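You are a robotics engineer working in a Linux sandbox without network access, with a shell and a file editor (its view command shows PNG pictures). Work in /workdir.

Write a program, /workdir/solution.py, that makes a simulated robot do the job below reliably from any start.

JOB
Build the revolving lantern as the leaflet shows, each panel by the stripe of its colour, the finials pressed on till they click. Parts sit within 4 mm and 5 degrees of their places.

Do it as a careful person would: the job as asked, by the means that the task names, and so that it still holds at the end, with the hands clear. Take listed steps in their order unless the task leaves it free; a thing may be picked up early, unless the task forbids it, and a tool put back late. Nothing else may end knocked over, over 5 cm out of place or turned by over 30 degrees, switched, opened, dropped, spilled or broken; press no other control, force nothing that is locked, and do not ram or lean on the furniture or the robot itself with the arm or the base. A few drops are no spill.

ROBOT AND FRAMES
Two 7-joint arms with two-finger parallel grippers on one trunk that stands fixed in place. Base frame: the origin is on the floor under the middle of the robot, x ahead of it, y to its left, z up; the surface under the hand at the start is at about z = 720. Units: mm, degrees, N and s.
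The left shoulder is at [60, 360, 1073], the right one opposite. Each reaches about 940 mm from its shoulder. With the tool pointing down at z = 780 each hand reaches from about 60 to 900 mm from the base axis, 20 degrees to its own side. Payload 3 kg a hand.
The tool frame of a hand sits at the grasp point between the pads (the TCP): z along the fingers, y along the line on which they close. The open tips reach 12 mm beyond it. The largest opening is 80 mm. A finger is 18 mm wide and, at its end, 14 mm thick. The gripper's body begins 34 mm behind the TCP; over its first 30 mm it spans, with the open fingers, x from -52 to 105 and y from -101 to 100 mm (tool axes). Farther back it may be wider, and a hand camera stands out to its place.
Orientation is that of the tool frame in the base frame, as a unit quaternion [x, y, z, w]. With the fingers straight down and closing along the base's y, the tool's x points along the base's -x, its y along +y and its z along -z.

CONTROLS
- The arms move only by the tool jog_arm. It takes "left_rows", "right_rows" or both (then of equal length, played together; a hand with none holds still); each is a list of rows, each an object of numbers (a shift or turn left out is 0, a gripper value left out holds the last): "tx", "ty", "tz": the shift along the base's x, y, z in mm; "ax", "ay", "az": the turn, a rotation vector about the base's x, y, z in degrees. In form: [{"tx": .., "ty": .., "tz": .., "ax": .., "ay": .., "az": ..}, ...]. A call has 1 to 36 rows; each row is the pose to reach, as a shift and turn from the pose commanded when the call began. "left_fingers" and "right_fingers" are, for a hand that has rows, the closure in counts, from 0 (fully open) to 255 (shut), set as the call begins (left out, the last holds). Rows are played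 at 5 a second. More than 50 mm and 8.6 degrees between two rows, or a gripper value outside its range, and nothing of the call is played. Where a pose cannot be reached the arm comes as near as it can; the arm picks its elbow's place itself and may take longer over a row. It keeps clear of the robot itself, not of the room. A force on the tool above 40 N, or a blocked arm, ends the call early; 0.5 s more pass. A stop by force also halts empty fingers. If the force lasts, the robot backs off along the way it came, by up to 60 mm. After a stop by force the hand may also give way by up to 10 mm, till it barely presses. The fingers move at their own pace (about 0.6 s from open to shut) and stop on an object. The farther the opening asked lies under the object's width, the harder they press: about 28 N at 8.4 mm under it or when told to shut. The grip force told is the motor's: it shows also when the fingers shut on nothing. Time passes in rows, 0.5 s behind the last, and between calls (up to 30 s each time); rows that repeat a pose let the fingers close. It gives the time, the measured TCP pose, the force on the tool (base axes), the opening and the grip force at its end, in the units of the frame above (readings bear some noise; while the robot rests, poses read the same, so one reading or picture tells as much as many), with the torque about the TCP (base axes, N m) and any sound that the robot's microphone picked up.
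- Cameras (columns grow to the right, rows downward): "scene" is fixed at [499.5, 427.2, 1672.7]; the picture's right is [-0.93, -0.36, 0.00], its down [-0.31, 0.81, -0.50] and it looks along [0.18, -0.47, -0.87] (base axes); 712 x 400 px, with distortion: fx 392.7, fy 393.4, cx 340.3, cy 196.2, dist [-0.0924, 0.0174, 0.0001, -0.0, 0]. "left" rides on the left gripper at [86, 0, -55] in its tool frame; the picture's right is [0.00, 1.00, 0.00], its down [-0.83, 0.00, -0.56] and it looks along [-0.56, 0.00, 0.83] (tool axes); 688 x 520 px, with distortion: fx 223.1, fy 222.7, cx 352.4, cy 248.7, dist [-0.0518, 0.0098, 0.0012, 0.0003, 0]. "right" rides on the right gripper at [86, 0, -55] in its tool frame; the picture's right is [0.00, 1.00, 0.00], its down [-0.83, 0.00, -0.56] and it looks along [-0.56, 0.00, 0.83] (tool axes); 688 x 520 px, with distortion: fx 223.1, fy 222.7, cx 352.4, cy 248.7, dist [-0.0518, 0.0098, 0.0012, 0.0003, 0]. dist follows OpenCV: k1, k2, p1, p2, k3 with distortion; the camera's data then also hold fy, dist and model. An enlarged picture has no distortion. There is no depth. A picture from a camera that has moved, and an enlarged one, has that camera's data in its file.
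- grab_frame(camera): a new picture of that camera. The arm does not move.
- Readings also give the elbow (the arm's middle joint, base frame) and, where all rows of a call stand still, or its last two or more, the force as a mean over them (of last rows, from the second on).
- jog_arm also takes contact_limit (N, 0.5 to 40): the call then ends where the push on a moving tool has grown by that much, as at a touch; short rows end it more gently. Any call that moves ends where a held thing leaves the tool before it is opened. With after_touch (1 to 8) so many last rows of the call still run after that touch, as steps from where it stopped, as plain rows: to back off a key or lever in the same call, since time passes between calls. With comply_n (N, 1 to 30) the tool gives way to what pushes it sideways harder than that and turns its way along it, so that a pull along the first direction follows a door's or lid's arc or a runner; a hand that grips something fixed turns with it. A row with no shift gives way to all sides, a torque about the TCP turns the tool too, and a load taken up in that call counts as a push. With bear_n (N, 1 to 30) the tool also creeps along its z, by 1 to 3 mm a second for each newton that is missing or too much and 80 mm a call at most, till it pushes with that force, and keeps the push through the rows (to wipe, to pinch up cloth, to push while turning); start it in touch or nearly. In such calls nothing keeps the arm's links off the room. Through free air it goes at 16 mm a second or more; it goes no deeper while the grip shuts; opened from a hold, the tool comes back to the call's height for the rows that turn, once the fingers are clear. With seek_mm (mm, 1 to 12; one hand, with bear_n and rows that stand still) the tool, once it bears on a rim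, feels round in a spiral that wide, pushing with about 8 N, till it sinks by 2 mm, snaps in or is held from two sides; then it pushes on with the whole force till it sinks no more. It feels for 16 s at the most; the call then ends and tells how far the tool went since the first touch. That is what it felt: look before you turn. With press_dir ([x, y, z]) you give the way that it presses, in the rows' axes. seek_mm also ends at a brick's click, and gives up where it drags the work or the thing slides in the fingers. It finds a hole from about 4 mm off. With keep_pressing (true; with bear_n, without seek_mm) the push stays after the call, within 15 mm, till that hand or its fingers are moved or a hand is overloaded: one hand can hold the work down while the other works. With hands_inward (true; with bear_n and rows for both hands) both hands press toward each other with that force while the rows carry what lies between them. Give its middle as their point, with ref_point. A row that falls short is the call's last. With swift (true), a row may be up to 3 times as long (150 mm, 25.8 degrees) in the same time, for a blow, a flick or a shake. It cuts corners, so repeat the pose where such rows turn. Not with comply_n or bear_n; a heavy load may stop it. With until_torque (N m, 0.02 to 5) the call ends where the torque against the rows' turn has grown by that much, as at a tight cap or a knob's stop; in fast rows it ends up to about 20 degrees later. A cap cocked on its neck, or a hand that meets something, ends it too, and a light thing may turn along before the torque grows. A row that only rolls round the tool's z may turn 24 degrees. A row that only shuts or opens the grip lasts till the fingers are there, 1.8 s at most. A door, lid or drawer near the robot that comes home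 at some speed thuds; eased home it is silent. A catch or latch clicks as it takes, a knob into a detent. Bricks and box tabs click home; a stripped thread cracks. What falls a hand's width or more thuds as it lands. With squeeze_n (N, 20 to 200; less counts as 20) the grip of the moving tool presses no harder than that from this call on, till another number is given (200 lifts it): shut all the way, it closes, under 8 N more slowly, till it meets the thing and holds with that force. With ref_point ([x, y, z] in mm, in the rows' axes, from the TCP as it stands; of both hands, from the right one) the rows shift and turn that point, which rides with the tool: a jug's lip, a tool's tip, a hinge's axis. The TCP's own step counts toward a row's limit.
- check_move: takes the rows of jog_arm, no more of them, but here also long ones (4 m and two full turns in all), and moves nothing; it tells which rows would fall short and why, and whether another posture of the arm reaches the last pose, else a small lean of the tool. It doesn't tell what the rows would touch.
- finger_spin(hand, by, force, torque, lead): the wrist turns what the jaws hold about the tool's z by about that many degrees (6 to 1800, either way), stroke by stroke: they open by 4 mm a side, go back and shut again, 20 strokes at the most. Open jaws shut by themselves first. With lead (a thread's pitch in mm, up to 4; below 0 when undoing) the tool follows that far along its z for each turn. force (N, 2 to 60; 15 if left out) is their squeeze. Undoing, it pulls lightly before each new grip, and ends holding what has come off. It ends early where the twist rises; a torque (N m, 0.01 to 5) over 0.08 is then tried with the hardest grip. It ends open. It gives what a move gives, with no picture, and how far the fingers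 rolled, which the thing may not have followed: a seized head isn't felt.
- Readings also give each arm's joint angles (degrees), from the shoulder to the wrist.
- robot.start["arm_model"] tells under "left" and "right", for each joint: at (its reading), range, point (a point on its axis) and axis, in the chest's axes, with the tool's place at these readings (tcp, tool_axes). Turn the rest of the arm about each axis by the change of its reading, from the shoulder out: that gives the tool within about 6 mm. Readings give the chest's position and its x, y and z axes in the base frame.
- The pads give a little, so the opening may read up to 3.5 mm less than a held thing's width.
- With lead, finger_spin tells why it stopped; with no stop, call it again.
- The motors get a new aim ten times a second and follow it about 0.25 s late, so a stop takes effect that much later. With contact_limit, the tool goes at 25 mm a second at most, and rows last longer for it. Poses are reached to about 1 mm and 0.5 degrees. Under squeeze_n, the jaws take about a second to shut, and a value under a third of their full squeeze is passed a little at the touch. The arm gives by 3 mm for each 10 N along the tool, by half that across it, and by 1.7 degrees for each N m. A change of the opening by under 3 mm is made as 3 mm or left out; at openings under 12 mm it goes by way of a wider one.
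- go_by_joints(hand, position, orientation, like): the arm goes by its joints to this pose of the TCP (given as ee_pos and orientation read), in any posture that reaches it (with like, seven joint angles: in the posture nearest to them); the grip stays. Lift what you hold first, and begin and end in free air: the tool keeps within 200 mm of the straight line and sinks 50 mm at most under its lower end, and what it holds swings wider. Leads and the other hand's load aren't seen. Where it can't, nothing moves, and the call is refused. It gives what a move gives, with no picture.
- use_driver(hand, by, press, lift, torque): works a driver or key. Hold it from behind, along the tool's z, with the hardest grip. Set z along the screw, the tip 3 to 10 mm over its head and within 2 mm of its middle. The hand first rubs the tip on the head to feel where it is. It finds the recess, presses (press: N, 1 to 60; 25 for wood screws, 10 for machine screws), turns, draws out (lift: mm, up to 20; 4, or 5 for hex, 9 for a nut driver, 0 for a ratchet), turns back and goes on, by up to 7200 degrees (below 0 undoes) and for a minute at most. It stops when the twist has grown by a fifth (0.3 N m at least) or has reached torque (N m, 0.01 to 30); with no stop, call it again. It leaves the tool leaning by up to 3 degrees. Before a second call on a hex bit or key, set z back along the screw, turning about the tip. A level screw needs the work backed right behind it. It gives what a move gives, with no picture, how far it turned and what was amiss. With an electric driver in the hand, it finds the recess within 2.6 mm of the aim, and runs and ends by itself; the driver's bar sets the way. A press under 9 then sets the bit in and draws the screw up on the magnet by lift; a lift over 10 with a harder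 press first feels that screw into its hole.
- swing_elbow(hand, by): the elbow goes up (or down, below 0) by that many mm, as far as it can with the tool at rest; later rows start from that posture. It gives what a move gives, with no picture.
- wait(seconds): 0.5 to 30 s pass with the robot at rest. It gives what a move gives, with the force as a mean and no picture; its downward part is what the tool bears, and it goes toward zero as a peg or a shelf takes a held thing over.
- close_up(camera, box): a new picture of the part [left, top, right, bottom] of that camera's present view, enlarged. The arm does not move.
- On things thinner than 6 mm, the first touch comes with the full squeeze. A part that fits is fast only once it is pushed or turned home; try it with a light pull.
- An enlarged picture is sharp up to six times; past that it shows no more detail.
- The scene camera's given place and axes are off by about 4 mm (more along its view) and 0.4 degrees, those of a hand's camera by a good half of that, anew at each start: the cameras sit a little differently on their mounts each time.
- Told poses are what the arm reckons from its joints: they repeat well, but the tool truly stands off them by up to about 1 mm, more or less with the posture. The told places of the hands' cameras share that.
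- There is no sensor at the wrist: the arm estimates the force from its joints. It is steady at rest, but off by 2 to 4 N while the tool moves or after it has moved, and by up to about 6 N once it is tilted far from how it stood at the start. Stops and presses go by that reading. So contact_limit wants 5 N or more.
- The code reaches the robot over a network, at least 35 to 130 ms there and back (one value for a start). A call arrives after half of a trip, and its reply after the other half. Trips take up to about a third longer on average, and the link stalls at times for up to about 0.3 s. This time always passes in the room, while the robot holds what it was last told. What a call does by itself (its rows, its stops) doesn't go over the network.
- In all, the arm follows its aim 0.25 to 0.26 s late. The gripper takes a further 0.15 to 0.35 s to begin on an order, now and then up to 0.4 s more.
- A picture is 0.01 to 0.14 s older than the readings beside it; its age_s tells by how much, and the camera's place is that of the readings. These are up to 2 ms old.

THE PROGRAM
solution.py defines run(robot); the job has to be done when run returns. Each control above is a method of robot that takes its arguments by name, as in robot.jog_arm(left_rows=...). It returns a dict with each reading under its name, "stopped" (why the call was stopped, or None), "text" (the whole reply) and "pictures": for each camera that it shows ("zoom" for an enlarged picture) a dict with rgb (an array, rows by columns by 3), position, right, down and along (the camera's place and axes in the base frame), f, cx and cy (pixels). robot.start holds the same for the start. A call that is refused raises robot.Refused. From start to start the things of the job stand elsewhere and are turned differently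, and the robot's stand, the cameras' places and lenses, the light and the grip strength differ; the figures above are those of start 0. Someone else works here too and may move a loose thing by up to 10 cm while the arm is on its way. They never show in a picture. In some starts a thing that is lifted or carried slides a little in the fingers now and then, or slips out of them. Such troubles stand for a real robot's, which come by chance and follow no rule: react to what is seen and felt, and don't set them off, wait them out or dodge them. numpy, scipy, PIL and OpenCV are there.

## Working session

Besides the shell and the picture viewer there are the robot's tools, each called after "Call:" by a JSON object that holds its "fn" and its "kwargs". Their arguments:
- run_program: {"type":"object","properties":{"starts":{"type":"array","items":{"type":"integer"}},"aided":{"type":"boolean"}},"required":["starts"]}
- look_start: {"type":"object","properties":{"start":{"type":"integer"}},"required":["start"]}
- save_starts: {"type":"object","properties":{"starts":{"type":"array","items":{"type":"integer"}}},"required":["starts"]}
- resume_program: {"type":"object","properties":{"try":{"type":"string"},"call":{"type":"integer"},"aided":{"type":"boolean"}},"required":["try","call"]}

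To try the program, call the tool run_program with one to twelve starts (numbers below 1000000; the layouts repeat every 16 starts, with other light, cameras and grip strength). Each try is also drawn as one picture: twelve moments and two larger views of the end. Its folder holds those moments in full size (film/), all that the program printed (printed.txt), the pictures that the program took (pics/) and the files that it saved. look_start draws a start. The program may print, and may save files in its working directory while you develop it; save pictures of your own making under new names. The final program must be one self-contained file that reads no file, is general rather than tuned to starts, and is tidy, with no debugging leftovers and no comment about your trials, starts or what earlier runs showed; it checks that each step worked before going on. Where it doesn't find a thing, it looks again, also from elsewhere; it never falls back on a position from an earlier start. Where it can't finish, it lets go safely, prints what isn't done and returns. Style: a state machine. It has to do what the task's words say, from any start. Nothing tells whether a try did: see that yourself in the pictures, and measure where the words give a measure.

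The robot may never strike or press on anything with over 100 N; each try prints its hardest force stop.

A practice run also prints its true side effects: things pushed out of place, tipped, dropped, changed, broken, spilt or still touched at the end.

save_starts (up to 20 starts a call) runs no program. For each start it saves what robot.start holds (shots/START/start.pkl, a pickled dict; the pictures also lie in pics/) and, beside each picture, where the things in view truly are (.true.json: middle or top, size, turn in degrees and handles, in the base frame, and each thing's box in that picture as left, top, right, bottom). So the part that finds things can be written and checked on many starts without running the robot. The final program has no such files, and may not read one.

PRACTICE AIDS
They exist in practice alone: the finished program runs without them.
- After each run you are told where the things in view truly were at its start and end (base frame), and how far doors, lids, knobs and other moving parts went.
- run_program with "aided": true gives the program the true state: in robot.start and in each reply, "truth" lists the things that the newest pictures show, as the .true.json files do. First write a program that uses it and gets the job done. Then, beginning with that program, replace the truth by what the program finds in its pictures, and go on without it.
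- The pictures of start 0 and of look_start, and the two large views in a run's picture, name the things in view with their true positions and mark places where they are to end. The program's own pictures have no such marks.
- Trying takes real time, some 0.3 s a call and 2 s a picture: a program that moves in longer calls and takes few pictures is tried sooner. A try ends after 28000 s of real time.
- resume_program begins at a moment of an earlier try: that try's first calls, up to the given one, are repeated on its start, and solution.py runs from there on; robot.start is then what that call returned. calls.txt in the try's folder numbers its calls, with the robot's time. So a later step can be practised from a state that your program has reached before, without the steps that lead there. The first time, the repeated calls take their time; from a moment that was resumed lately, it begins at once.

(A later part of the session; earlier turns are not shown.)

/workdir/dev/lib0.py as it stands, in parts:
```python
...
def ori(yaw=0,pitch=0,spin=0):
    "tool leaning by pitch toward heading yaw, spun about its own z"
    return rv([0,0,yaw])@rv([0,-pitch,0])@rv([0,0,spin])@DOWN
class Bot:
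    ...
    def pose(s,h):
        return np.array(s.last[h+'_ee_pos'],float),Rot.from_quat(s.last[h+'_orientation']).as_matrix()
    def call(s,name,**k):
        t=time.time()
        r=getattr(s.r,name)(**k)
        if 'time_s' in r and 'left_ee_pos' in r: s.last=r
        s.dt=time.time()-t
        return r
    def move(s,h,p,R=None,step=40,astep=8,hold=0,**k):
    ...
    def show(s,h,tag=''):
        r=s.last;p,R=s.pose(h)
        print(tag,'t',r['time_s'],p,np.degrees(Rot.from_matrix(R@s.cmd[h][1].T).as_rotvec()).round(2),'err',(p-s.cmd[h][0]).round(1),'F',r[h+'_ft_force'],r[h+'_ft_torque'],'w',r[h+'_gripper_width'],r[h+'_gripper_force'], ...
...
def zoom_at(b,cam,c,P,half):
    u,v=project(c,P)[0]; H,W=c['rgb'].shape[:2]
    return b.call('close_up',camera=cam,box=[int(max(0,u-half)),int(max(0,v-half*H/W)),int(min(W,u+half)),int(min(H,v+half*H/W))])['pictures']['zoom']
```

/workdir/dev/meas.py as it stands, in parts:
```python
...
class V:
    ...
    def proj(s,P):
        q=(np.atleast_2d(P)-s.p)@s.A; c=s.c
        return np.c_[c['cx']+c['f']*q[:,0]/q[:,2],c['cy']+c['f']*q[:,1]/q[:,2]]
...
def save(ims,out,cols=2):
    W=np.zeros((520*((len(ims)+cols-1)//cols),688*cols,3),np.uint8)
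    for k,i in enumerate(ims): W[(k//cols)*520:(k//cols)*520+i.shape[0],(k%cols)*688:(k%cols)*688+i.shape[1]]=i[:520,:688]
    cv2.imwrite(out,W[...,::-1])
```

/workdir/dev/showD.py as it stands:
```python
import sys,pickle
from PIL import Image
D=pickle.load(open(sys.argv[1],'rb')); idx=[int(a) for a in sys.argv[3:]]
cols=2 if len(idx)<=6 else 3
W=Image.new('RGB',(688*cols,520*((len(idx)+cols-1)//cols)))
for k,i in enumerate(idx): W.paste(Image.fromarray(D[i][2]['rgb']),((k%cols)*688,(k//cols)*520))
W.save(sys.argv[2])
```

Call:
{"fn": "run_program", "kwargs": {"starts": [15]}}

```text
start 15: the program ran to its end; ended at 42 s after 28 calls; force stops 0; side effects: none; picture: runs/006_start15/film.png
truly, at the start (base frame, mm): lantern post middle [665.0, 270.0, 811.0], turned -90.0 degrees; red lantern panel middle [832.0, -305.0, 791.0], turned -90.0 degrees; lantern post middle [665.0, 220.0, 811.0], turned -90.0 degrees; yellow lantern panel middle [767.0, -305.0, 791.0], turned -90.0 degrees; lantern post middle [665.0, 170.0, 811.0], turned -90.0 degrees; red lantern panel middle [767.0, -442.0, 791.0], turned -90.0 degrees; lantern post middle [665.0, 120.0, 811.0], turned -90.0 degrees; yellow lantern panel middle [832.0, -442.0, 791.0], turned -90.0 degrees; battery tea light middle [638.0, -217.0, 749.0], turned -88.0 degrees; battery tea light middle [850.0, -533.0, 737.0], turned -2.0 degrees; lantern spindle middle [665.0, 320.0, 791.0], turned -90.0 degrees; carp carousel middle [701.0, -536.0, 754.0], turned 130.0 degrees; lantern crown middle [810.0, 190.0, 744.0], turned -90.0 degrees; gilt finial middle [699.0, 17.0, 741.0], turned -137.0 degrees; gilt finial middle [658.0, -2.0, 741.0], turned 172.0 degrees; gilt finial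 middle [660.0, -110.0, 744.0], turned -90.0 degrees
truly, at the end (base frame, mm): lantern post middle [665.0, 270.0, 811.0], turned -90.0 degrees; red lantern panel middle [832.0, -305.0, 791.0], turned -90.0 degrees; lantern post middle [665.0, 220.0, 811.0], turned -90.0 degrees; yellow lantern panel middle [767.0, -305.0, 791.0], turned -90.0 degrees; lantern post middle [665.0, 170.0, 811.0], turned -90.0 degrees; red lantern panel middle [767.0, -442.0, 791.0], turned -90.0 degrees; lantern post middle [665.0, 120.0, 811.0], turned -90.0 degrees; yellow lantern panel middle [832.0, -442.0, 791.0], turned -90.0 degrees; battery tea light middle [638.0, -217.0, 749.0], turned -88.0 degrees; battery tea light middle [850.0, -533.0, 737.0], turned -2.0 degrees; lantern spindle middle [665.0, 320.0, 791.0], turned -90.0 degrees; carp carousel middle [701.0, -536.0, 754.0], turned 130.0 degrees; lantern crown middle [810.0, 190.0, 744.0], turned -90.0 degrees; gilt finial middle [699.0, 17.0, 741.0], turned -137.0 degrees; gilt finial middle [658.0, -2.0, 741.0], turned 172.0 degrees; gilt finial middle [660.0, -110.0, 744.0], turned -90.0 degrees
rr [ 0.2 -0.1 -0.1] F [1.2, 1.5, -0.1] [-0.14, 0.41, 0.28] w 80.0 0.0 q [8.4, 17.4, 15.9, 101.3, -25.8, 79.8, -44.5] None dt 3.99
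 t 10.7 [ 620.2 -200.1 1030. ] [-0.07  0.04  0.02] err [ 0.2 -0.1  0. ] F [1.2, 1.5, -0.1] [-0.13, 0.42, 0.28] w 0.0 28.0 q [8.4, 17.4, 15.9, 101.3, -25.8, 79.8, -44.5] None dt 2.88
 t 14.2 [ 600.4 -100.3 1000. ] [-0.23 -0.11  0.23] err [ 0.4 -0.3  0. ] F [0.2, -0.4, 1.5] [-0.1, 0.23, 0.11] w 32.8 0.0 q [13.2, 13.2, 13.2, 112.5, -3.9, 54.7, 28.2] None dt 3.84
 t 19.1 [ 600.1   39.8 1045.3] [ 0.15 -0.09 -0.13] err [ 0.1 -0.2  0.3] F [-1.2, 0.8, 4.0] [0.45, -0.19, 0.07] w 80.0 0.0 q [44.1, 14.7, -29.3, 118.9, 89.9, 70.1, -128.2] None dt 1.08
 t 21.4 [ 600.1 -100.  1000.4] [-0.17 -0.19  0.03] err [0.1 0.  0.4] F [0.0, 0.8, 0.5] [0.06, 0.11, 0.17] w 32.8 0.1 q [9.2, 13.4, 17.5, 112.6, -5.2, 54.7, -15.8] None dt 1.61
 t 23.6 [ 600.2 -100.2 1000.2] [-0.08 -0.24 -0.08] err [ 0.2 -0.2  0.2] F [-1.7, 0.6, 0.0] [-0.07, 0.09, 0.28] w 32.8 0.1 q [5.0, 13.7, 21.9, 112.7, -6.5, 54.6, -59.8] None dt 1.41
 t 26.1 [ 600.1 -100.2 1000.3] [-0.08 -0.24 -0.08] err [ 0.1 -0.2  0.3] F [-1.6, 0.5, 0.0] [-0.06, 0.11, 0.29] w 0.0 27.8 q [5.0, 13.7, 21.9, 112.7, -6.5, 54.6, -59.8] None dt 1.48
0 t 28.9 [ 600.1 -100.2 1000.3] [-0.08 -0.24 -0.08] err [ 0.1 -0.2  0.3] F [-1.7, 0.4, -0.1] [-0.06, 0.09, 0.29] w 79.6 0.0 q [5.0, 13.7, 21.9, 112.7, -6.5, 54.6, -59.8] None dt 1.41
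50 t 31.0 [ 600.1 -100.2 1000.3] [-0.08 -0.24 -0.08] err [ 0.1 -0.2  0.3] F [-1.7, 0.5, 0.1] [-0.06, 0.09, 0.28] w 64.8 0.2 q [5.0, 13.7, 21.9, 112.7, -6.5, 54.6, -59.8] None dt 1.07
100 t 33.2 [ 600.1 -100.2 1000.3] [-0.08 -0.24 -0.08] err [ 0.1 -0.2  0.3] F [-1.5, 0.5, -0.1] [-0.07, 0.11, 0.29] w 48.8 0.0 q [5.0, 13.7, 21.9, 112.7, -6.5, 54.6, -59.8] None dt 1.29
150 t 35.2 [ 600.1 -100.2 1000.3] [-0.08 -0.24 -0.08] err [ 0.1 -0.2  0.3] F [-1.6, 0.4, 0.0] [-0.06, 0.11, 0.29] w 32.8 0.1 q [5.0, 13.7, 21.9, 112.7, -6.5, 54.6, -59.8] None dt 1.75
200 t 37.4 [ 600.1 -100.2 1000.3] [-0.08 -0.24 -0.08] err [ 0.1 -0.2  0.3] F [-1.6, 0.5, 0.0] [-0.07, 0.09, 0.28] w 17.6 0.1 q [5.0, 13.7, 21.9, 112.7, -6.5, 54.6, -59.8] None dt 1.18
230 t 39.5 [ 600.1 -100.2 1000.3] [-0.08 -0.24 -0.08] err [ 0.1 -0.2  0.3] F [-1.7, 0.5, -0.1] [-0.07, 0.09, 0.28] w 7.2 0.0 q [5.0, 13.7, 21.9, 112.7, -6.5, 54.6, -59.8] None dt 1.21
245 t 42.1 [ 600.1 -100.2 1000.3] [-0.08 -0.24 -0.08] err [ 0.1 -0.2  0.3] F [-1.6, 0.5, 0.0] [-0.07, 0.11, 0.28] w 2.8 0.2 q [5.0, 13.7, 21.9, 112.7, -6.5, 54.6, -59.8] None dt 2.05
```

```bash
cd /workdir/dev; cat > m2.py <<'E'
from meas import *
D=pickle.load(open('/workdir/runs/006_start15/D.pkl','rb'))
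def grid(d,ax,step,off=0,h='right',ext=(-160,160,-330,30),scale=1):
    v=V(d[2],d[1]);p=np.array(d[3][h+'_ee_pos']);R=Rot.from_quat(d[3][h+'_orientation']).as_matrix()
    img=v.c['rgb'].copy(); img=cv2.resize(img,None,fx=scale,fy=scale,interpolation=cv2.INTER_CUBIC)
    def pt(a,z):
        q=np.zeros(3);q[ax]=a;q[2]=z;q[1-ax]=off;return tuple(int(x) for x in (v.proj(p+R@q)[0]+.5)*scale)
    o=img.copy()
    for a in range(ext[0],ext[1]+1,step):
        cv2.line(o,pt(a,ext[2]),pt(a,ext[3]),(0,255,0) if a else(255,0,0),1)
    for z in range(ext[2],ext[3]+1,step):
        cv2.line(o,pt(ext[0],z),pt(ext[1],z),(0,255,0) if z else(255,0,0),1)
    return cv2.addWeighted(img,.7,o,.3,0)
if __name__=='__main__':
    a=[grid(D[0],0,20,ext=(-160,160,-320,40)),grid(D[1],0,10),grid(D[2],1,20,ext=(-160,160,-320,40)),grid(D[3],1,10)]
    cv2.imwrite('/workdir/a.png',np.vstack([np.hstack([x[:395,:705] for x in a[:2]]),np.hstack([x[:395,:705] for x in a[2:]])])[...,::-1])
    save([grid(D[5],0,5,16.4,ext=(-40,40,-50,20)),D[6][2]['rgb'],grid(D[7],1,5,ext=(-50,50,-50,20)),grid(D[8],1,5,ext=(-50,50,-50,20))],'/workdir/b.png')
E
python3 m2.py
```

```text
(no output)
```

View /workdir/a.png

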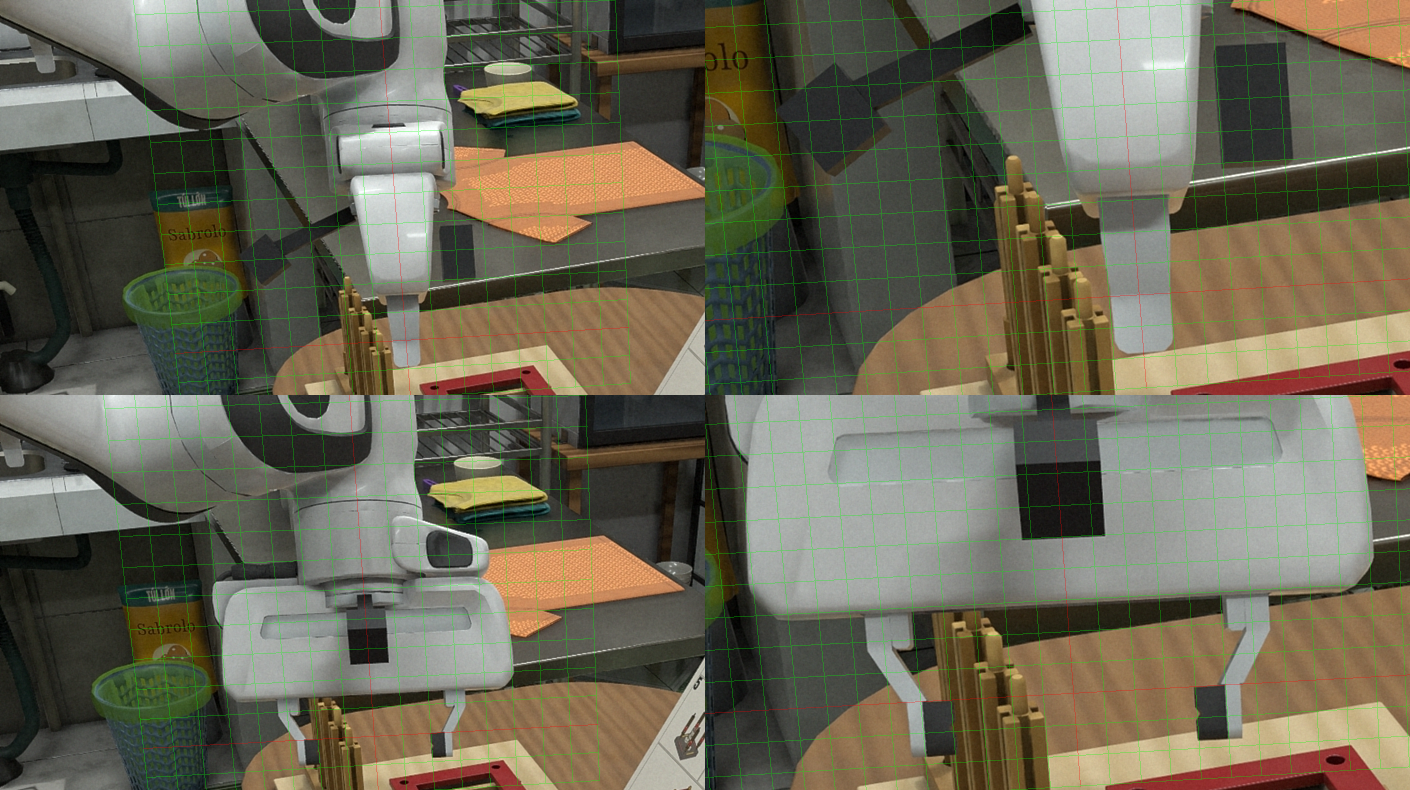

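View /workdir/b.png

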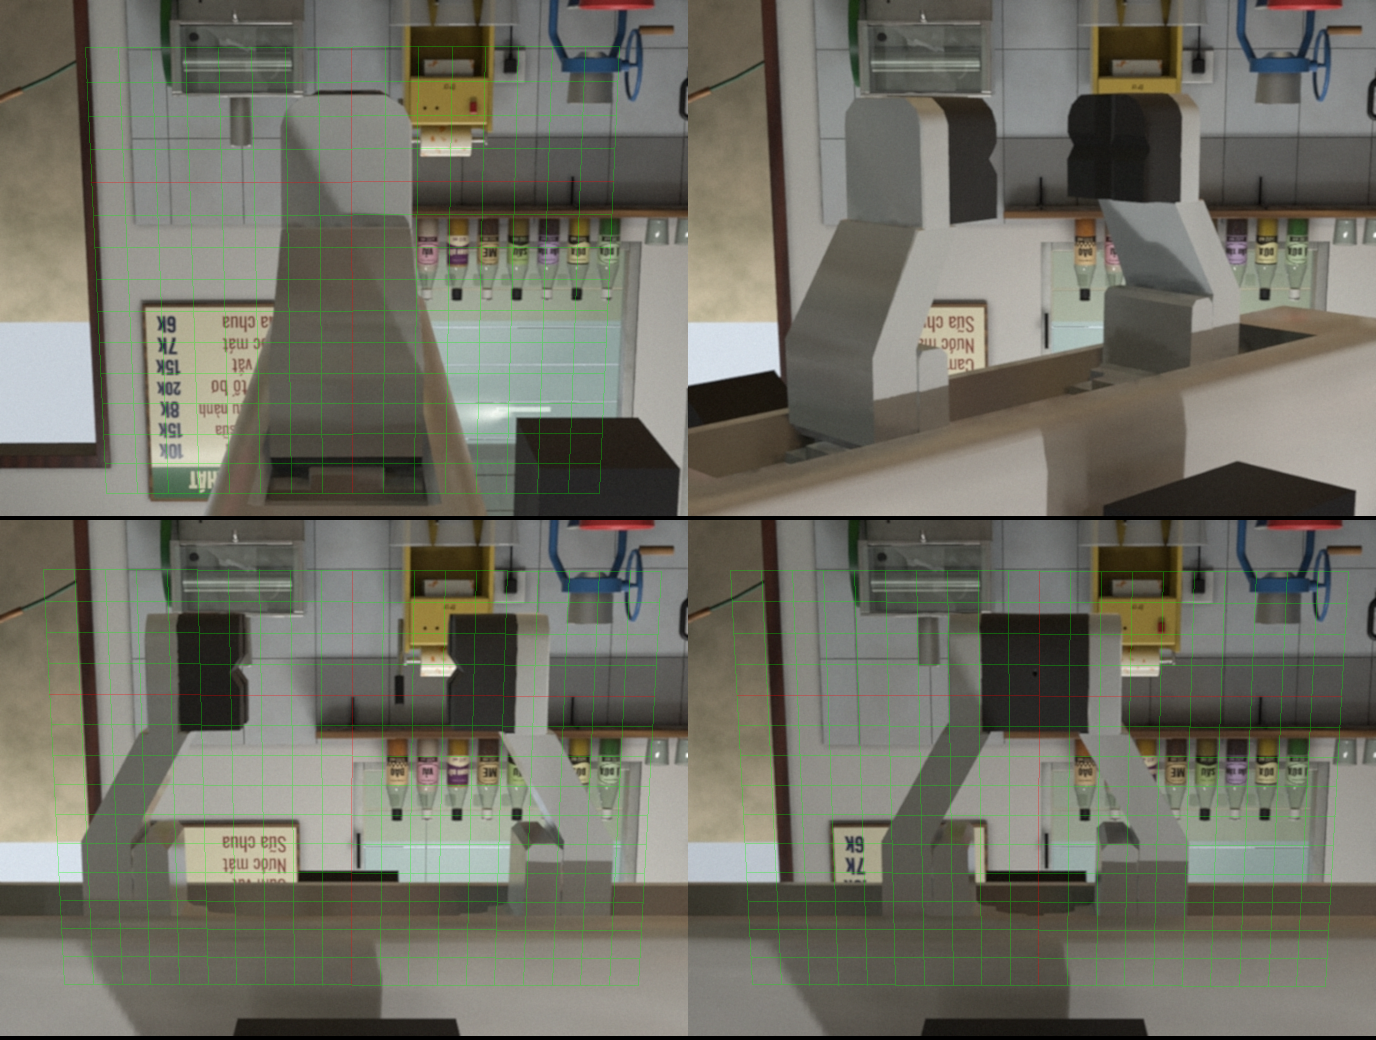

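```bash
cd /workdir; cat >> dev/lib0.py <<'E'
def shot(b,D,h,P,half,tag):
    if h=='scene': c=b.r.start['pictures'][h]; f=c['f']
    else:
        c=dict(b.r.start['pictures'][h]); p,R=b.pose(h); f=223
        c['position']=p+R@[85.5,.9,-54.1]; c['right']=R@[0,1,0]; c['along']=R@[-0.5622,0,0.827]; c['down']=np.cross(c['along'],c['right'])
    d=np.linalg.norm(np.array(P)-c['position'])
    z=zoom_at(b,h,c,P,max(58,half*f/d))
    D.append((tag,h,z,{k:v for k,v in b.last.items() if k not in('pictures','text')})); pickle.dump(D,open('D.pkl','wb'))
np.set_printoptions(suppress=True,precision=2,linewidth=200)
E
cat > dev/e4.py <<'E'
def run(robot):
    b=Bot(robot); D=[]
    b.move('right',[800,-360,1000],ori(0,0,90),hold=2); b.show('right')
    print(b.call('check_move',right_rows=[dict(tx=x) for x in range(20,72,2)])['text'])
    for x in (835,845,850,855,860):
        b.move('right',[x,-360,1000],hold=2); b.show('right',x); print(b.last['text'].split('time_s')[0])
    b.move('right',[700,-200,1000],ori(0,0,0),fingers=255)
    b.move('right',[760,-80,800],ori(0,0,0))
    b.move('right',[760,-49,775],hold=1)
    r=b.move('right',[760,-49,760],contact_limit=6,step=3); b.show('right','well floor')
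    b.move('right',[760,-49,790]);b.move('right',[730,-80,790])
    r=b.move('right',[730,-80,765],contact_limit=6,step=3); b.show('right','base top');print(r['text'].split('time_s')[0])
    b.move('right',[730,-80,790]);b.move('right',[730,40,790]);b.move('right',[730,40,755])
    r=b.move('right',[730,40,735],contact_limit=6,step=3); b.show('right','board top')
    b.move('right',[730,25,758])
    r=b.move('right',[730,0,758],contact_limit=20,step=3); b.show('right','push base')
    b.move('right',[730,40,758]);b.move('right',[730,40,850],fingers=0)
    shot(b,D,'right',[760,-80,760],130,'base')
    # post in the left hand
    b.move('right',[600,-150,1000])
    b.move('left',[615,120,950],ori(0,0,0),fingers=130)
    b.move('left',[615,120,862],hold=1); b.show('left'); b.move('left',[615,120,862],hold=5,fingers=255); b.show('left','post')
    b.move('left',[615,120,900]);b.show('left');b.move('left',[600,100,1050],hold=2);b.show('left')
    shot(b,D,'left',[600,100,1000],60,'post own')
    b.move('right',[600,-60,990],ori(90,56,0),hold=2);b.show('right')
    shot(b,D,'right',[600,100,1000],110,'post side'); shot(b,D,'right',[600,100,930],20,'post foot')
    b.move('right',[600,-150,990])
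    b.move('left',[615,120,900],hold=1); b.move('left',[615,120,862],contact_limit=6,step=5);b.show('left');b.move('left',b.cmd['left'][0],hold=4,fingers=130)
    b.move('left',[615,120,950]); b.move('left',[615,320,950],ori(0,0,90));b.move('left',[615,320,880],hold=1); b.show('left')
    pickle.dump(D,open('D.pkl','wb'))
E
cat dev/lib0.py dev/e4.py > solution.py
```

```text
(no output)
```

Call:
{"fn": "run_program", "kwargs": {"starts": [0]}}

```text
start 0: the program ran to its end; ended at 60 s after 40 calls; force stops 0; side effects: none; picture: runs/007_start0/film.png
truly, at the start (base frame, mm): lantern post middle [615.0, 270.0, 811.0], turned -90.0 degrees; red lantern panel middle [782.0, -305.0, 791.0], turned -90.0 degrees; lantern post middle [615.0, 220.0, 811.0], turned -90.0 degrees; yellow lantern panel middle [717.0, -305.0, 791.0], turned -90.0 degrees; lantern post middle [615.0, 170.0, 811.0], turned -90.0 degrees; red lantern panel middle [717.0, -442.0, 791.0], turned -90.0 degrees; lantern post middle [615.0, 120.0, 811.0], turned -90.0 degrees; yellow lantern panel middle [782.0, -442.0, 791.0], turned -90.0 degrees; battery tea light middle [841.0, -489.0, 749.0], turned 145.0 degrees; battery tea light middle [825.0, -193.0, 749.0], turned 1.0 degrees; lantern spindle middle [615.0, 320.0, 791.0], turned -90.0 degrees; carp carousel middle [644.0, -349.0, 766.0], turned -46.0 degrees; lantern crown middle [760.0, 190.0, 744.0], turned -90.0 degrees; gilt finial middle [651.0, -37.0, 741.0], turned -137.0 degrees; gilt finial middle [648.0, -72.0, 741.0], turned 176.0 degrees; gilt finial middle [610.0, -110.0, 744.0], turned -90.0 degrees
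truly, at the end (base frame, mm): lantern post middle [615.0, 270.0, 811.0], turned -90.0 degrees; red lantern panel middle [782.0, -305.0, 791.0], turned -90.0 degrees; lantern post middle [615.0, 220.0, 811.0], turned -90.0 degrees; yellow lantern panel middle [717.0, -305.0, 791.0], turned -90.0 degrees; lantern post middle [615.0, 170.0, 811.0], turned -90.0 degrees; red lantern panel middle [717.0, -442.0, 791.0], turned -90.0 degrees; lantern post middle [616.0, 120.0, 811.0], turned -90.0 degrees; yellow lantern panel middle [782.0, -442.0, 791.0], turned -90.0 degrees; battery tea light middle [841.0, -489.0, 749.0], turned 145.0 degrees; battery tea light middle [825.0, -193.0, 749.0], turned 1.0 degrees; lantern spindle middle [615.0, 320.0, 791.0], turned -90.0 degrees; carp carousel middle [644.0, -349.0, 766.0], turned -46.0 degrees; lantern crown middle [760.0, 190.0, 744.0], turned -90.0 degrees; gilt finial middle [651.0, -37.0, 741.0], turned -137.0 degrees; gilt finial middle [648.0, -72.0, 741.0], turned 176.0 degrees; gilt finial middle [610.0, -110.0, 744.0], turned -90.0 degrees
[0.14, 0.4, 0.01] w 80.0 0.0 q [-2.1, 61.7, 6.2, 32.4, -5.4, 85.9, -88.6] None dt 0.72

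well floor t 17.3 [754.8 -49.  771.5] [0. 0. 0.] err [0. 0. 0.] F [0.7, -0.8, 0.2] [-0.13, 0.19, -0.01] w 0.0 22.3 q [25.4, 62.5, -2.1, 64.8, 2.6, 52.9, 22.8] stopped in row 3 (right hand): the force on the tool changed by as much as was asked; the commanded pose now lies on the row's line, as far along as the tool got dt 1.39
base top t 21.5 [730.2 -80.2 772. ] [0. 0. 0.] err [0. 0. 0.] F [0.6, -0.3, -0.3] [-0.1, 0.13, 0.03] w 0.0 21.7 q [24.3, 54.9, -2.2, 79.2, 2.7, 46.1, 21.2] stopped in row 9 (right hand): the force on the tool changed by as much as was asked; the commanded pose now lies on the row's line, as far along as the tool got dt 2.05

board top t 26.8 [730.   40.3 744.1] [0. 0. 0.] err [0. 0. 0.] F [-0.3, -1.5, 0.4] [0.1, 0.24, 0.11] w 0.0 21.6 q [31.6, 71.9, -1.4, 51.4, 1.6, 56.7, 30.2] stopped in row 6 (right hand): the force on the tool changed by as much as was asked; the commanded pose now lies on the row's line, as far along as the tool got dt 2.43
push base t 30.3 [729.    2.1 758.8] [ 0.11 -0.11  0.11] err [-1.   2.1  0.8] F [0.4, 5.5, 0.0] [-0.24, 0.24, -0.1] w 0.0 21.6 q [29.4, 63.7, -1.5, 64.7, 1.8, 51.5, 27.5] None dt 2.56
 t 38.2 [614.4 120.4 862. ] [ 0.    0.   -0.11] err [-0.6  0.4  0. ] F [2.8, -0.9, 0.6] [0.05, 0.31, 0.01] w 38.8 0.0 q [19.1, 26.3, 4.4, 115.6, -3.2, 38.2, 25.4] None dt 1.03
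post t 40.7 [614.4 120.5 862. ] [ 0.    0.   -0.11] err [-0.6  0.5  0. ] F [2.6, -1.0, 0.6] [0.08, 0.29, 0.01] w 18.8 27.6 q [19.1, 26.3, 4.4, 115.6, -3.2, 38.2, 25.4] None dt 3.45
 t 41.5 [614.2 120.7 899.5] [ 0.    0.   -0.11] err [-0.8  0.7 -0.5] F [1.6, -0.2, -1.3] [0.1, 0.07, -0.04] w 18.8 28.0 q [18.9, 22.3, 4.7, 115.4, -2.7, 42.5, 25.0] None dt 2.28
 t 43.4 [ 600.   100.3 1050.2] [ 0.    0.   -0.11] err [0.  0.3 0.2] F [1.6, -0.7, -0.2] [-0.03, 0.14, -0.05] w 18.8 28.0 q [19.8, 9.9, 6.2, 109.0, -1.2, 61.1, 26.4] None dt 2.88
 t 47.2 [599.8 -59.9 989.3] [ 0.17  0.22 -0.07] err [-0.2  0.1 -0.7] F [1.3, -1.5, -0.2] [0.18, 0.41, -0.12] w 80.0 0.0 q [7.3, 15.2, 12.0, 119.9, 72.7, 52.2, -123.3] None dt 5.18
 t 52.6 [615.1 120.3 862.2] [ 0.    0.   -0.11] err [0.1 0.3 0.2] F [1.7, 0.0, -0.7] [-0.06, 0.1, 0.09] w 18.8 28.0 q [18.8, 26.4, 4.6, 115.4, -3.4, 38.3, 25.5] None dt 2.80
 t 60.0 [614.8 320.7 879.8] [ 0.08 -0.08 -0.16] err [-0.2  0.7 -0.2] F [1.7, -0.3, -0.3] [-0.01, 0.18, 0.05] w 38.8 0.2 q [14.1, 18.1, -9.9, 126.1, 5.1, 36.0, 90.3] None dt 1.57
```

```bash
cd /workdir; cut -c1-260 runs/007*/printed.txt | head -20; python3 dev/showD.py runs/007_start0/D.pkl a.png 0 1 2 3
```

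```text
 t 3.4 [ 799.9 -360.4 1000.3] [ 0.08 -0.24 -0.08] err [-0.1 -0.4  0.3] F [0.0, -0.9, -2.1] [-0.01, 0.13, -0.14] w 80.0 0.1 q [-4.9, 39.2, 7.0, 71.8, -4.6, 69.1, -87.7] None dt 2.42
right hand would fall short: row 21, 22, 23, 24, 25, 26 (row 21: the arm is stretched; short by 4.0 mm and 0.0 degrees; no clear posture reaches the last pose from here; it does with the tool turned by [0.0, -30.0, 0.0] degrees about the base axes)
835 t 5.2 [ 835.2 -360.3 1000.3] [ 0.08 -0.24 -0.08] err [ 0.2 -0.3  0.3] F [1.2, -0.8, -0.8] [-0.12, 0.3, -0.1] w 80.0 0.0 q [-3.6, 49.7, 6.7, 53.8, -5.1, 76.6, -88.0] None dt 0.97

845 t 6.5 [ 845.1 -359.9 1000. ] [ 0.08 -0.24 -0.08] err [0.1 0.1 0. ] F [-1.0, -1.3, -0.6] [0.03, 0.02, -0.06] w 80.0 0.1 q [-3.0, 54.1, 6.5, 46.0, -5.3, 79.9, -88.2] None dt 1.71

850 t 7.7 [ 849.5 -360.5 1000. ] [ 0.08 -0.24 -0.08] err [-0.5 -0.5  0. ] F [0.2, -0.1, -0.9] [0.06, 0.22, 0.04] w 80.0 0.0 q [-2.7, 56.7, 6.4, 41.3, -5.3, 82.0, -88.3] None dt 1.03

855 t 9.0 [ 855.  -359.8  999.5] [ 0.08 -0.24 -0.08] err [ 0.   0.2 -0.5] F [2.0, -0.9, -0.8] [0.15, 0.4, 0.0] w 80.0 0.0 q [-2.1, 61.7, 6.2, 32.4, -5.4, 85.9, -88.6] None dt 0.96

860 t 9.8 [ 854.9 -359.8  999.5] [ 0.08 -0.24 -0.08] err [-5.1  0.2 -0.5] F [2.0, -0.9, -0.8] [0.14, 0.4, 0.01] w 80.0 0.0 q [-2.1, 61.7, 6.2, 32.4, -5.4, 85.9, -88.6] None dt 0.72

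well floor t 17.3 [754.8 -49.  771.5] [0. 0. 0.] err [0. 0. 0.] F [0.7, -0.8, 0.2] [-0.13, 0.19, -0.01] w 0.0 22.3 q [25.4, 62.5, -2.1, 64.8, 2.6, 52.9, 22.8] stopped in row 3 (right hand): the force on the tool changed by as much as was asked; the commanded p
base top t 21.5 [730.2 -80.2 772. ] [0. 0. 0.] err [0. 0. 0.] F [0.6, -0.3, -0.3] [-0.1, 0.13, 0.03] w 0.0 21.7 q [24.3, 54.9, -2.2, 79.2, 2.7, 46.1, 21.2] stopped in row 9 (right hand): the force on the tool changed by as much as was asked; the commanded pose

board top t 26.8 [730.   40.3 744.1] [0. 0. 0.] err [0. 0. 0.] F [-0.3, -1.5, 0.4] [0.1, 0.24, 0.11] w 0.0 21.6 q [31.6, 71.9, -1.4, 51.4, 1.6, 56.7, 30.2] stopped in row 6 (right hand): the force on the tool changed by as much as was asked; the commanded pose
push base t 30.3 [729.    2.1 758.8] [ 0.11 -0.11  0.11] err [-1.   2.1  0.8] F [0.4, 5.5, 0.0] [-0.24, 0.24, -0.1] w 0.0 21.6 q [29.4, 63.7, -1.5, 64.7, 1.8, 51.5, 27.5] None dt 2.56
 t 38.2 [614.4 120.4 862. ] [ 0.    0.   -0.11] err [-0.6  0.4  0. ] F [2.8, -0.9, 0.6] [0.05, 0.31, 0.01] w 38.8 0.0 q [19.1, 26.3, 4.4, 115.6, -3.2, 38.2, 25.4] None dt 1.03
post t 40.7 [614.4 120.5 862. ] [ 0.    0.   -0.11] err [-0.6  0.5  0. ] F [2.6, -1.0, 0.6] [0.08, 0.29, 0.01] w 18.8 27.6 q [19.1, 26.3, 4.4, 115.6, -3.2, 38.2, 25.4] None dt 3.45
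 t 41.5 [614.2 120.7 899.5] [ 0.    0.   -0.11] err [-0.8  0.7 -0.5] F [1.6, -0.2, -1.3] [0.1, 0.07, -0.04] w 18.8 28.0 q [18.9, 22.3, 4.7, 115.4, -2.7, 42.5, 25.0] None dt 2.28
```

View /workdir/a.png

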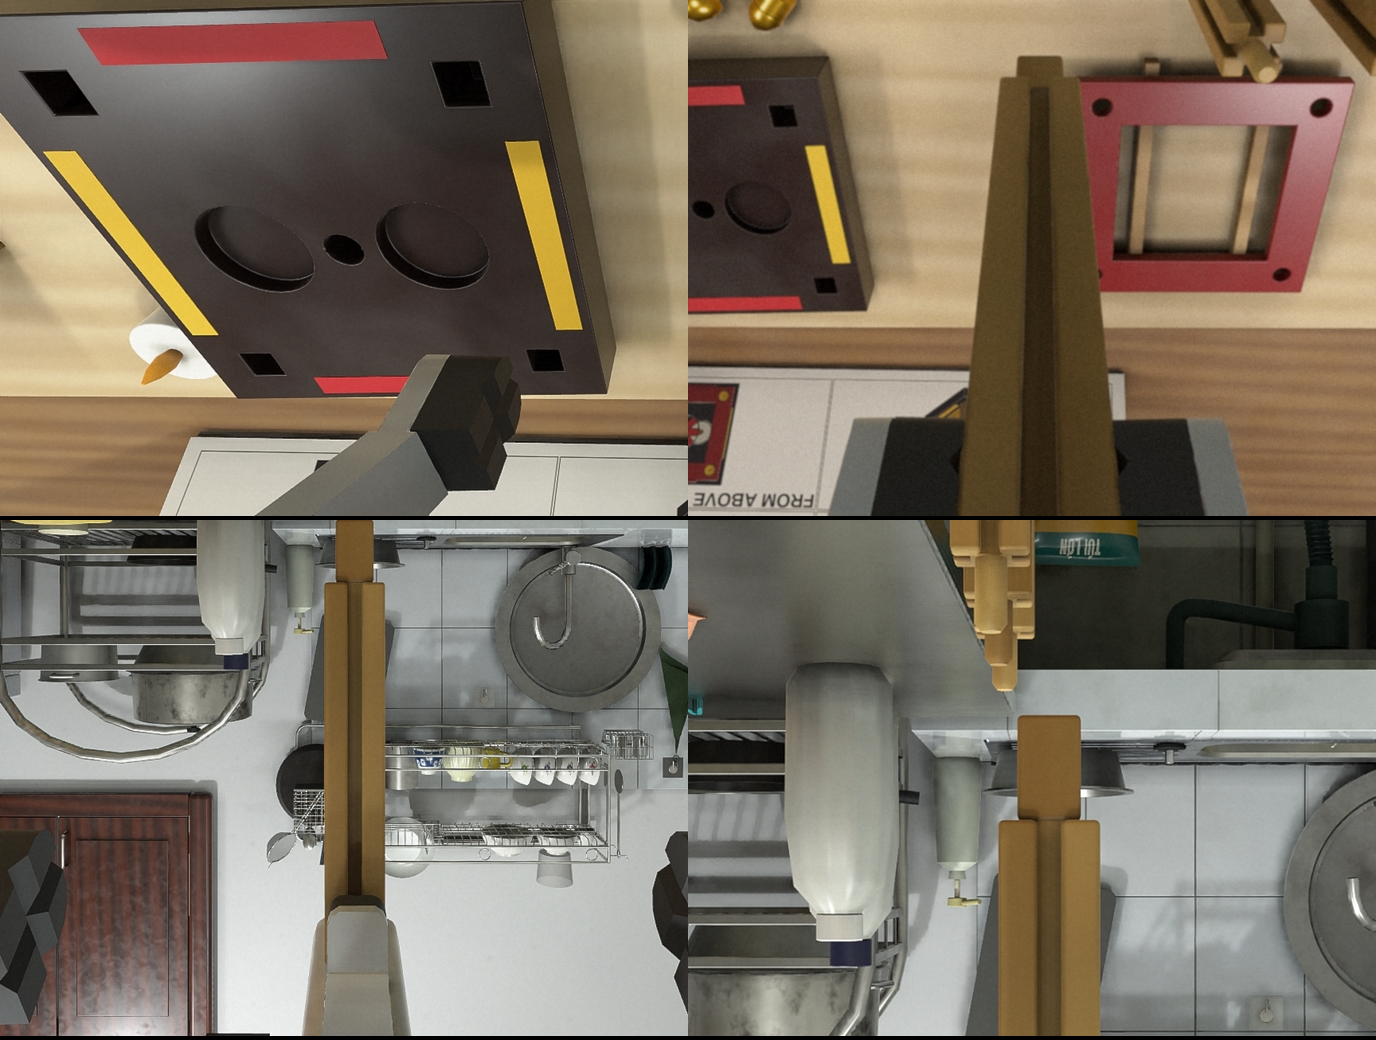

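```bash
cd /workdir; cat > dev/e5.py <<'E'
def run(robot):
    b=Bot(robot); D=[]
    def grip(h,f=255,**k):
        b.move(h,b.cmd[h][0],hold=5,fingers=f,**k); b.show(h,'grip')
    b.move('left',[550,300,1050])
    b.move('right',[730,30,950],ori(0,0,0),fingers=255)
    b.move('right',[730,30,758])
    r=b.move('right',[730,-10,758],contact_limit=20,step=3); b.show('right','push base')
    b.move('right',[730,40,758]);b.move('right',[730,40,850],fingers=0)
    shot(b,D,'right',[760,-80,760],130,'base')
    # tea light by flame
    b.move('right',[825,-193,930],ori(0,5,90),fingers=160)
    b.move('right',[825,-145,930],ori(0,0,90)); b.show('right')
    b.move('right',[644,-349,930],ori(0,0,0),fingers=140)
    b.move('right',[644,-349,800],hold=1); grip('right')
    b.move('right',[644,-349,900]); b.move('right',[600,-100,1080],hold=2); b.show('right')
    shot(b,D,'right',[600,-100,1050],50,'carousel own')
    b.move('left',[600,150,1030],ori(-90,56,0)); b.move('left',[600,60,1040],hold=2); b.show('left')
    shot(b,D,'left',[600,-100,1050],60,'carousel side')
    b.move('right',[600,-100,1060],ori(90,60,0),hold=2); b.show('right')
    shot(b,D,'left',[600,-60,1040],40,'carousel under')
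    b.move('right',[600,-100,1040],ori(90,85,0),hold=2); b.show('right')
    shot(b,D,'left',[600,-60,1040],40,'carousel under')
    b.move('left',[600,250,1040]);b.move('right',[600,-100,1080],ori(0,0,0))
    b.move('right',[644,-349,900]);b.move('right',[644,-349,801]);grip('right',140);b.move('right',[644,-349,950])
    # standing finial
    b.move('right',[610,-110,850],fingers=130); b.move('right',[610,-110,750],hold=1); grip('right')
    b.move('right',[610,-110,850]); b.move('right',[600,-60,1000],hold=2)
    shot(b,D,'right',[600,-60,995],20,'finial own')
    b.move('left',[600,40,1000],ori(-90,56,0),hold=2); b.show('left')
    shot(b,D,'left',[600,-60,995],20,'finial side')
    b.move('right',[600,-60,990],ori(90,70,0),hold=2); b.show('right')
    shot(b,D,'left',[600,-52,988],20,'finial under')
    b.move('left',[600,250,1040]);b.move('right',[610,-110,850],ori(0,0,0));b.move('right',[610,-110,750.5]);grip('right',130);b.move('right',[610,-110,1000])
    # spindle
    b.move('left',[615,320,960],ori(0,0,0));b.move('left',[615,320,960],ori(0,0,90),fingers=170)
    b.move('left',[615,320,960],ori(0,0,90));
    b.move('left',[615,320,945],ori(90,-45,0));b.show('left')
    b.move('left',[615,320,842],hold=1);grip('left')
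    b.move('left',[615,320,950]);b.move('left',[600,150,1050],hold=2)
    b.move('right',[600,-20,990],ori(90,56,0),fingers=0,hold=2)
    shot(b,D,'right',[600,150,1000],90,'spindle side');shot(b,D,'left',[600,150,1000],90,'spindle own')
E
cat dev/lib0.py dev/e5.py > solution.py
```

```text
(no output)
```

Call:
{"fn": "run_program", "kwargs": {"starts": [0]}}

```text
start 0: the program ran to its end; ended at 98 s after 54 calls; force stops 0; side effects: lantern spindle is still touched; picture: runs/008_start0/film.png
truly, at the start (base frame, mm): lantern post middle [615.0, 270.0, 811.0], turned -90.0 degrees; red lantern panel middle [782.0, -305.0, 791.0], turned -90.0 degrees; lantern post middle [615.0, 220.0, 811.0], turned -90.0 degrees; yellow lantern panel middle [717.0, -305.0, 791.0], turned -90.0 degrees; lantern post middle [615.0, 170.0, 811.0], turned -90.0 degrees; red lantern panel middle [717.0, -442.0, 791.0], turned -90.0 degrees; lantern post middle [615.0, 120.0, 811.0], turned -90.0 degrees; yellow lantern panel middle [782.0, -442.0, 791.0], turned -90.0 degrees; battery tea light middle [841.0, -489.0, 749.0], turned 145.0 degrees; battery tea light middle [825.0, -193.0, 749.0], turned 1.0 degrees; lantern spindle middle [615.0, 320.0, 791.0], turned -90.0 degrees; carp carousel middle [644.0, -349.0, 766.0], turned -46.0 degrees; lantern crown middle [760.0, 190.0, 744.0], turned -90.0 degrees; gilt finial middle [651.0, -37.0, 741.0], turned -137.0 degrees; gilt finial middle [648.0, -72.0, 741.0], turned 176.0 degrees; gilt finial middle [610.0, -110.0, 744.0], turned -90.0 degrees
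truly, at the end (base frame, mm): lantern post middle [615.0, 271.0, 811.0], turned -90.0 degrees; red lantern panel middle [782.0, -305.0, 791.0], turned -90.0 degrees; lantern post middle [615.0, 220.0, 811.0], turned -90.0 degrees; yellow lantern panel middle [717.0, -305.0, 791.0], turned -90.0 degrees; lantern post middle [615.0, 170.0, 811.0], turned -90.0 degrees; red lantern panel middle [717.0, -442.0, 791.0], turned -90.0 degrees; lantern post middle [615.0, 120.0, 811.0], turned -90.0 degrees; yellow lantern panel middle [782.0, -442.0, 791.0], turned -90.0 degrees; battery tea light middle [841.0, -489.0, 749.0], turned 145.0 degrees; battery tea light middle [825.0, -195.0, 749.0], turned 1.0 degrees; lantern spindle middle [600.0, 150.0, 999.0], turned -90.0 degrees; carp carousel middle [644.0, -349.0, 766.0], turned -47.0 degrees; lantern crown middle [760.0, 190.0, 744.0], turned -90.0 degrees; gilt finial middle [651.0, -37.0, 741.0], turned -137.0 degrees; gilt finial middle [648.0, -72.0, 741.0], turned 176.0 degrees; gilt finial middle [610.0, -110.0, 744.0], turned -77.0 degrees
  0.34] err [-1.   2.7  0.5] F [1.7, 4.6, -1.5] [-0.09, 0.53, -0.06] w 0.0 21.6 q [24.2, 62.9, 5.4, 66.5, -6.2, 50.9, 30.3] None dt 3.92
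 t 15.7 [ 824.9 -146.1  930.3] [0.08 0.08 0.  ] err [-0.1 -1.1  0.3] F [0.6, -1.3, -0.9] [-0.03, 0.09, 0.01] w 30.0 0.1 q [7.4, 61.0, 18.2, 45.5, -16.3, 75.5, -69.3] None dt 0.65
grip t 22.7 [ 643.3 -349.3  800.5] [ 0.   -0.11  0.23] err [-0.7 -0.3  0.5] F [0.8, -1.6, 0.9] [-0.11, 0.15, 0.01] w 12.0 27.8 q [-2.3, 31.2, 3.2, 119.3, -3.4, 29.5, 3.2] None dt 2.86
 t 26.6 [ 599.5 -100.1 1079.6] [ 0.   -0.11  0.23] err [-0.5 -0.1 -0.4] F [0.2, -1.3, -1.8] [0.19, 0.27, 0.01] w 12.0 27.8 q [12.7, 8.6, 13.8, 106.5, -2.3, 65.1, 27.1] None dt 4.08
 t 31.6 [ 599.6   60.1 1040.1] [-0.1  -0.07  0.04] err [-0.4  0.1  0.1] F [3.5, -0.1, 0.6] [-0.01, 0.36, -0.24] w 80.0 0.1 q [25.7, 10.2, -8.1, 119.2, 72.4, 57.5, -118.5] None dt 2.96
 t 35.6 [ 600.1 -100.2 1060.1] [ 0.16 -0.13 -0.26] err [ 0.1 -0.2  0.1] F [1.2, -0.6, -0.7] [-0.07, 0.4, -0.08] w 12.0 28.2 q [2.0, 7.5, 11.0, 121.1, 71.3, 61.4, -120.4] None dt 4.67
 t 37.7 [ 600.1 -100.2 1040.3] [-0.04  0.    0.11] err [ 0.1 -0.2  0.3] F [0.5, -0.4, 0.2] [0.0, 0.1, -0.17] w 12.0 28.3 q [-3.4, 16.4, 11.2, 121.9, 89.9, 79.0, -137.8] None dt 1.91
grip t 48.9 [ 643.9 -348.8  800.8] [ 0.23  0.   -0.11] err [-0.1  0.2 -0.2] F [0.9, -1.4, -0.7] [0.05, 0.34, -0.01] w 36.0 0.1 q [-5.4, 31.4, 6.2, 119.1, -6.1, 29.8, 5.3] None dt 1.89
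grip t 56.1 [ 609.9 -110.6  750.1] [ 0.23 -0.11 -0.11] err [-0.1 -0.6  0.1] F [0.8, -0.4, -1.0] [-0.1, 0.24, 0.06] w 16.4 28.3 q [14.0, 40.8, 9.7, 112.5, -13.4, 27.7, 33.4] None dt 1.91
 t 61.6 [599.9  40.3 999.8] [-0.1  -0.07  0.04] err [-0.1  0.3 -0.2] F [3.4, -0.9, 1.4] [0.07, 0.08, -0.3] w 80.0 0.0 q [28.8, 15.0, -9.0, 118.4, 76.9, 55.3, -122.6] None dt 2.55
 t 65.6 [600.1 -60.3 989.8] [ 0.19 -0.15 -0.21] err [ 0.1 -0.3 -0.2] F [1.5, -0.9, 0.5] [-0.1, 0.26, 0.02] w 16.4 28.2 q [-29.6, 25.6, 49.1, 120.8, 74.3, 50.3, -132.6] None dt 4.45
grip t 75.2 [ 609.7 -110.1  750.7] [-0.11 -0.11  0.  ] err [-0.3 -0.1  0.2] F [1.0, -0.4, -0.9] [-0.11, 0.26, 0.08] w 39.2 0.2 q [32.6, 40.5, -7.6, 112.5, 10.4, 27.6, 17.6] None dt 1.53
 t 87.0 [615.2 320.2 945.9] [ 0.03 -0.17 -0.19] err [0.2 0.2 0.9] F [2.5, -1.3, 1.2] [0.1, 0.23, -0.13] w 26.4 0.0 q [14.3, 17.7, -23.6, 119.5, 57.3, 68.2, 46.5] None dt 1.45
grip t 90.7 [615.  320.9 842.2] [ 0.03 -0.11 -0.04] err [0.  0.9 0.2] F [3.4, -0.2, 0.9] [0.1, 0.12, -0.13] w 6.8 27.2 q [13.2, 30.4, -21.7, 117.6, 65.7, 64.7, 36.5] None dt 2.83
```

```bash
cd /workdir; cut -c1-230 runs/008*/printed.txt | head -5; python3 dev/showD.py runs/008_start0/D.pkl a.png 1 2 3 4 6 7 8 9 0
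```

```text
push base t 9.2 [729.   -7.3 758.5] [0.   0.   0.34] err [-1.   2.7  0.5] F [1.7, 4.6, -1.5] [-0.09, 0.53, -0.06] w 0.0 21.6 q [24.2, 62.9, 5.4, 66.5, -6.2, 50.9, 30.3] None dt 3.92
 t 15.7 [ 824.9 -146.1  930.3] [0.08 0.08 0.  ] err [-0.1 -1.1  0.3] F [0.6, -1.3, -0.9] [-0.03, 0.09, 0.01] w 30.0 0.1 q [7.4, 61.0, 18.2, 45.5, -16.3, 75.5, -69.3] None dt 0.65
grip t 22.7 [ 643.3 -349.3  800.5] [ 0.   -0.11  0.23] err [-0.7 -0.3  0.5] F [0.8, -1.6, 0.9] [-0.11, 0.15, 0.01] w 12.0 27.8 q [-2.3, 31.2, 3.2, 119.3, -3.4, 29.5, 3.2] None dt 2.86
 t 26.6 [ 599.5 -100.1 1079.6] [ 0.   -0.11  0.23] err [-0.5 -0.1 -0.4] F [0.2, -1.3, -1.8] [0.19, 0.27, 0.01] w 12.0 27.8 q [12.7, 8.6, 13.8, 106.5, -2.3, 65.1, 27.1] None dt 4.08
 t 31.6 [ 599.6   60.1 1040.1] [-0.1  -0.07  0.04] err [-0.4  0.1  0.1] F [3.5, -0.1, 0.6] [-0.01, 0.36, -0.24] w 80.0 0.1 q [25.7, 10.2, -8.1, 119.2, 72.4, 57.5, -118.5] None dt 2.96
```

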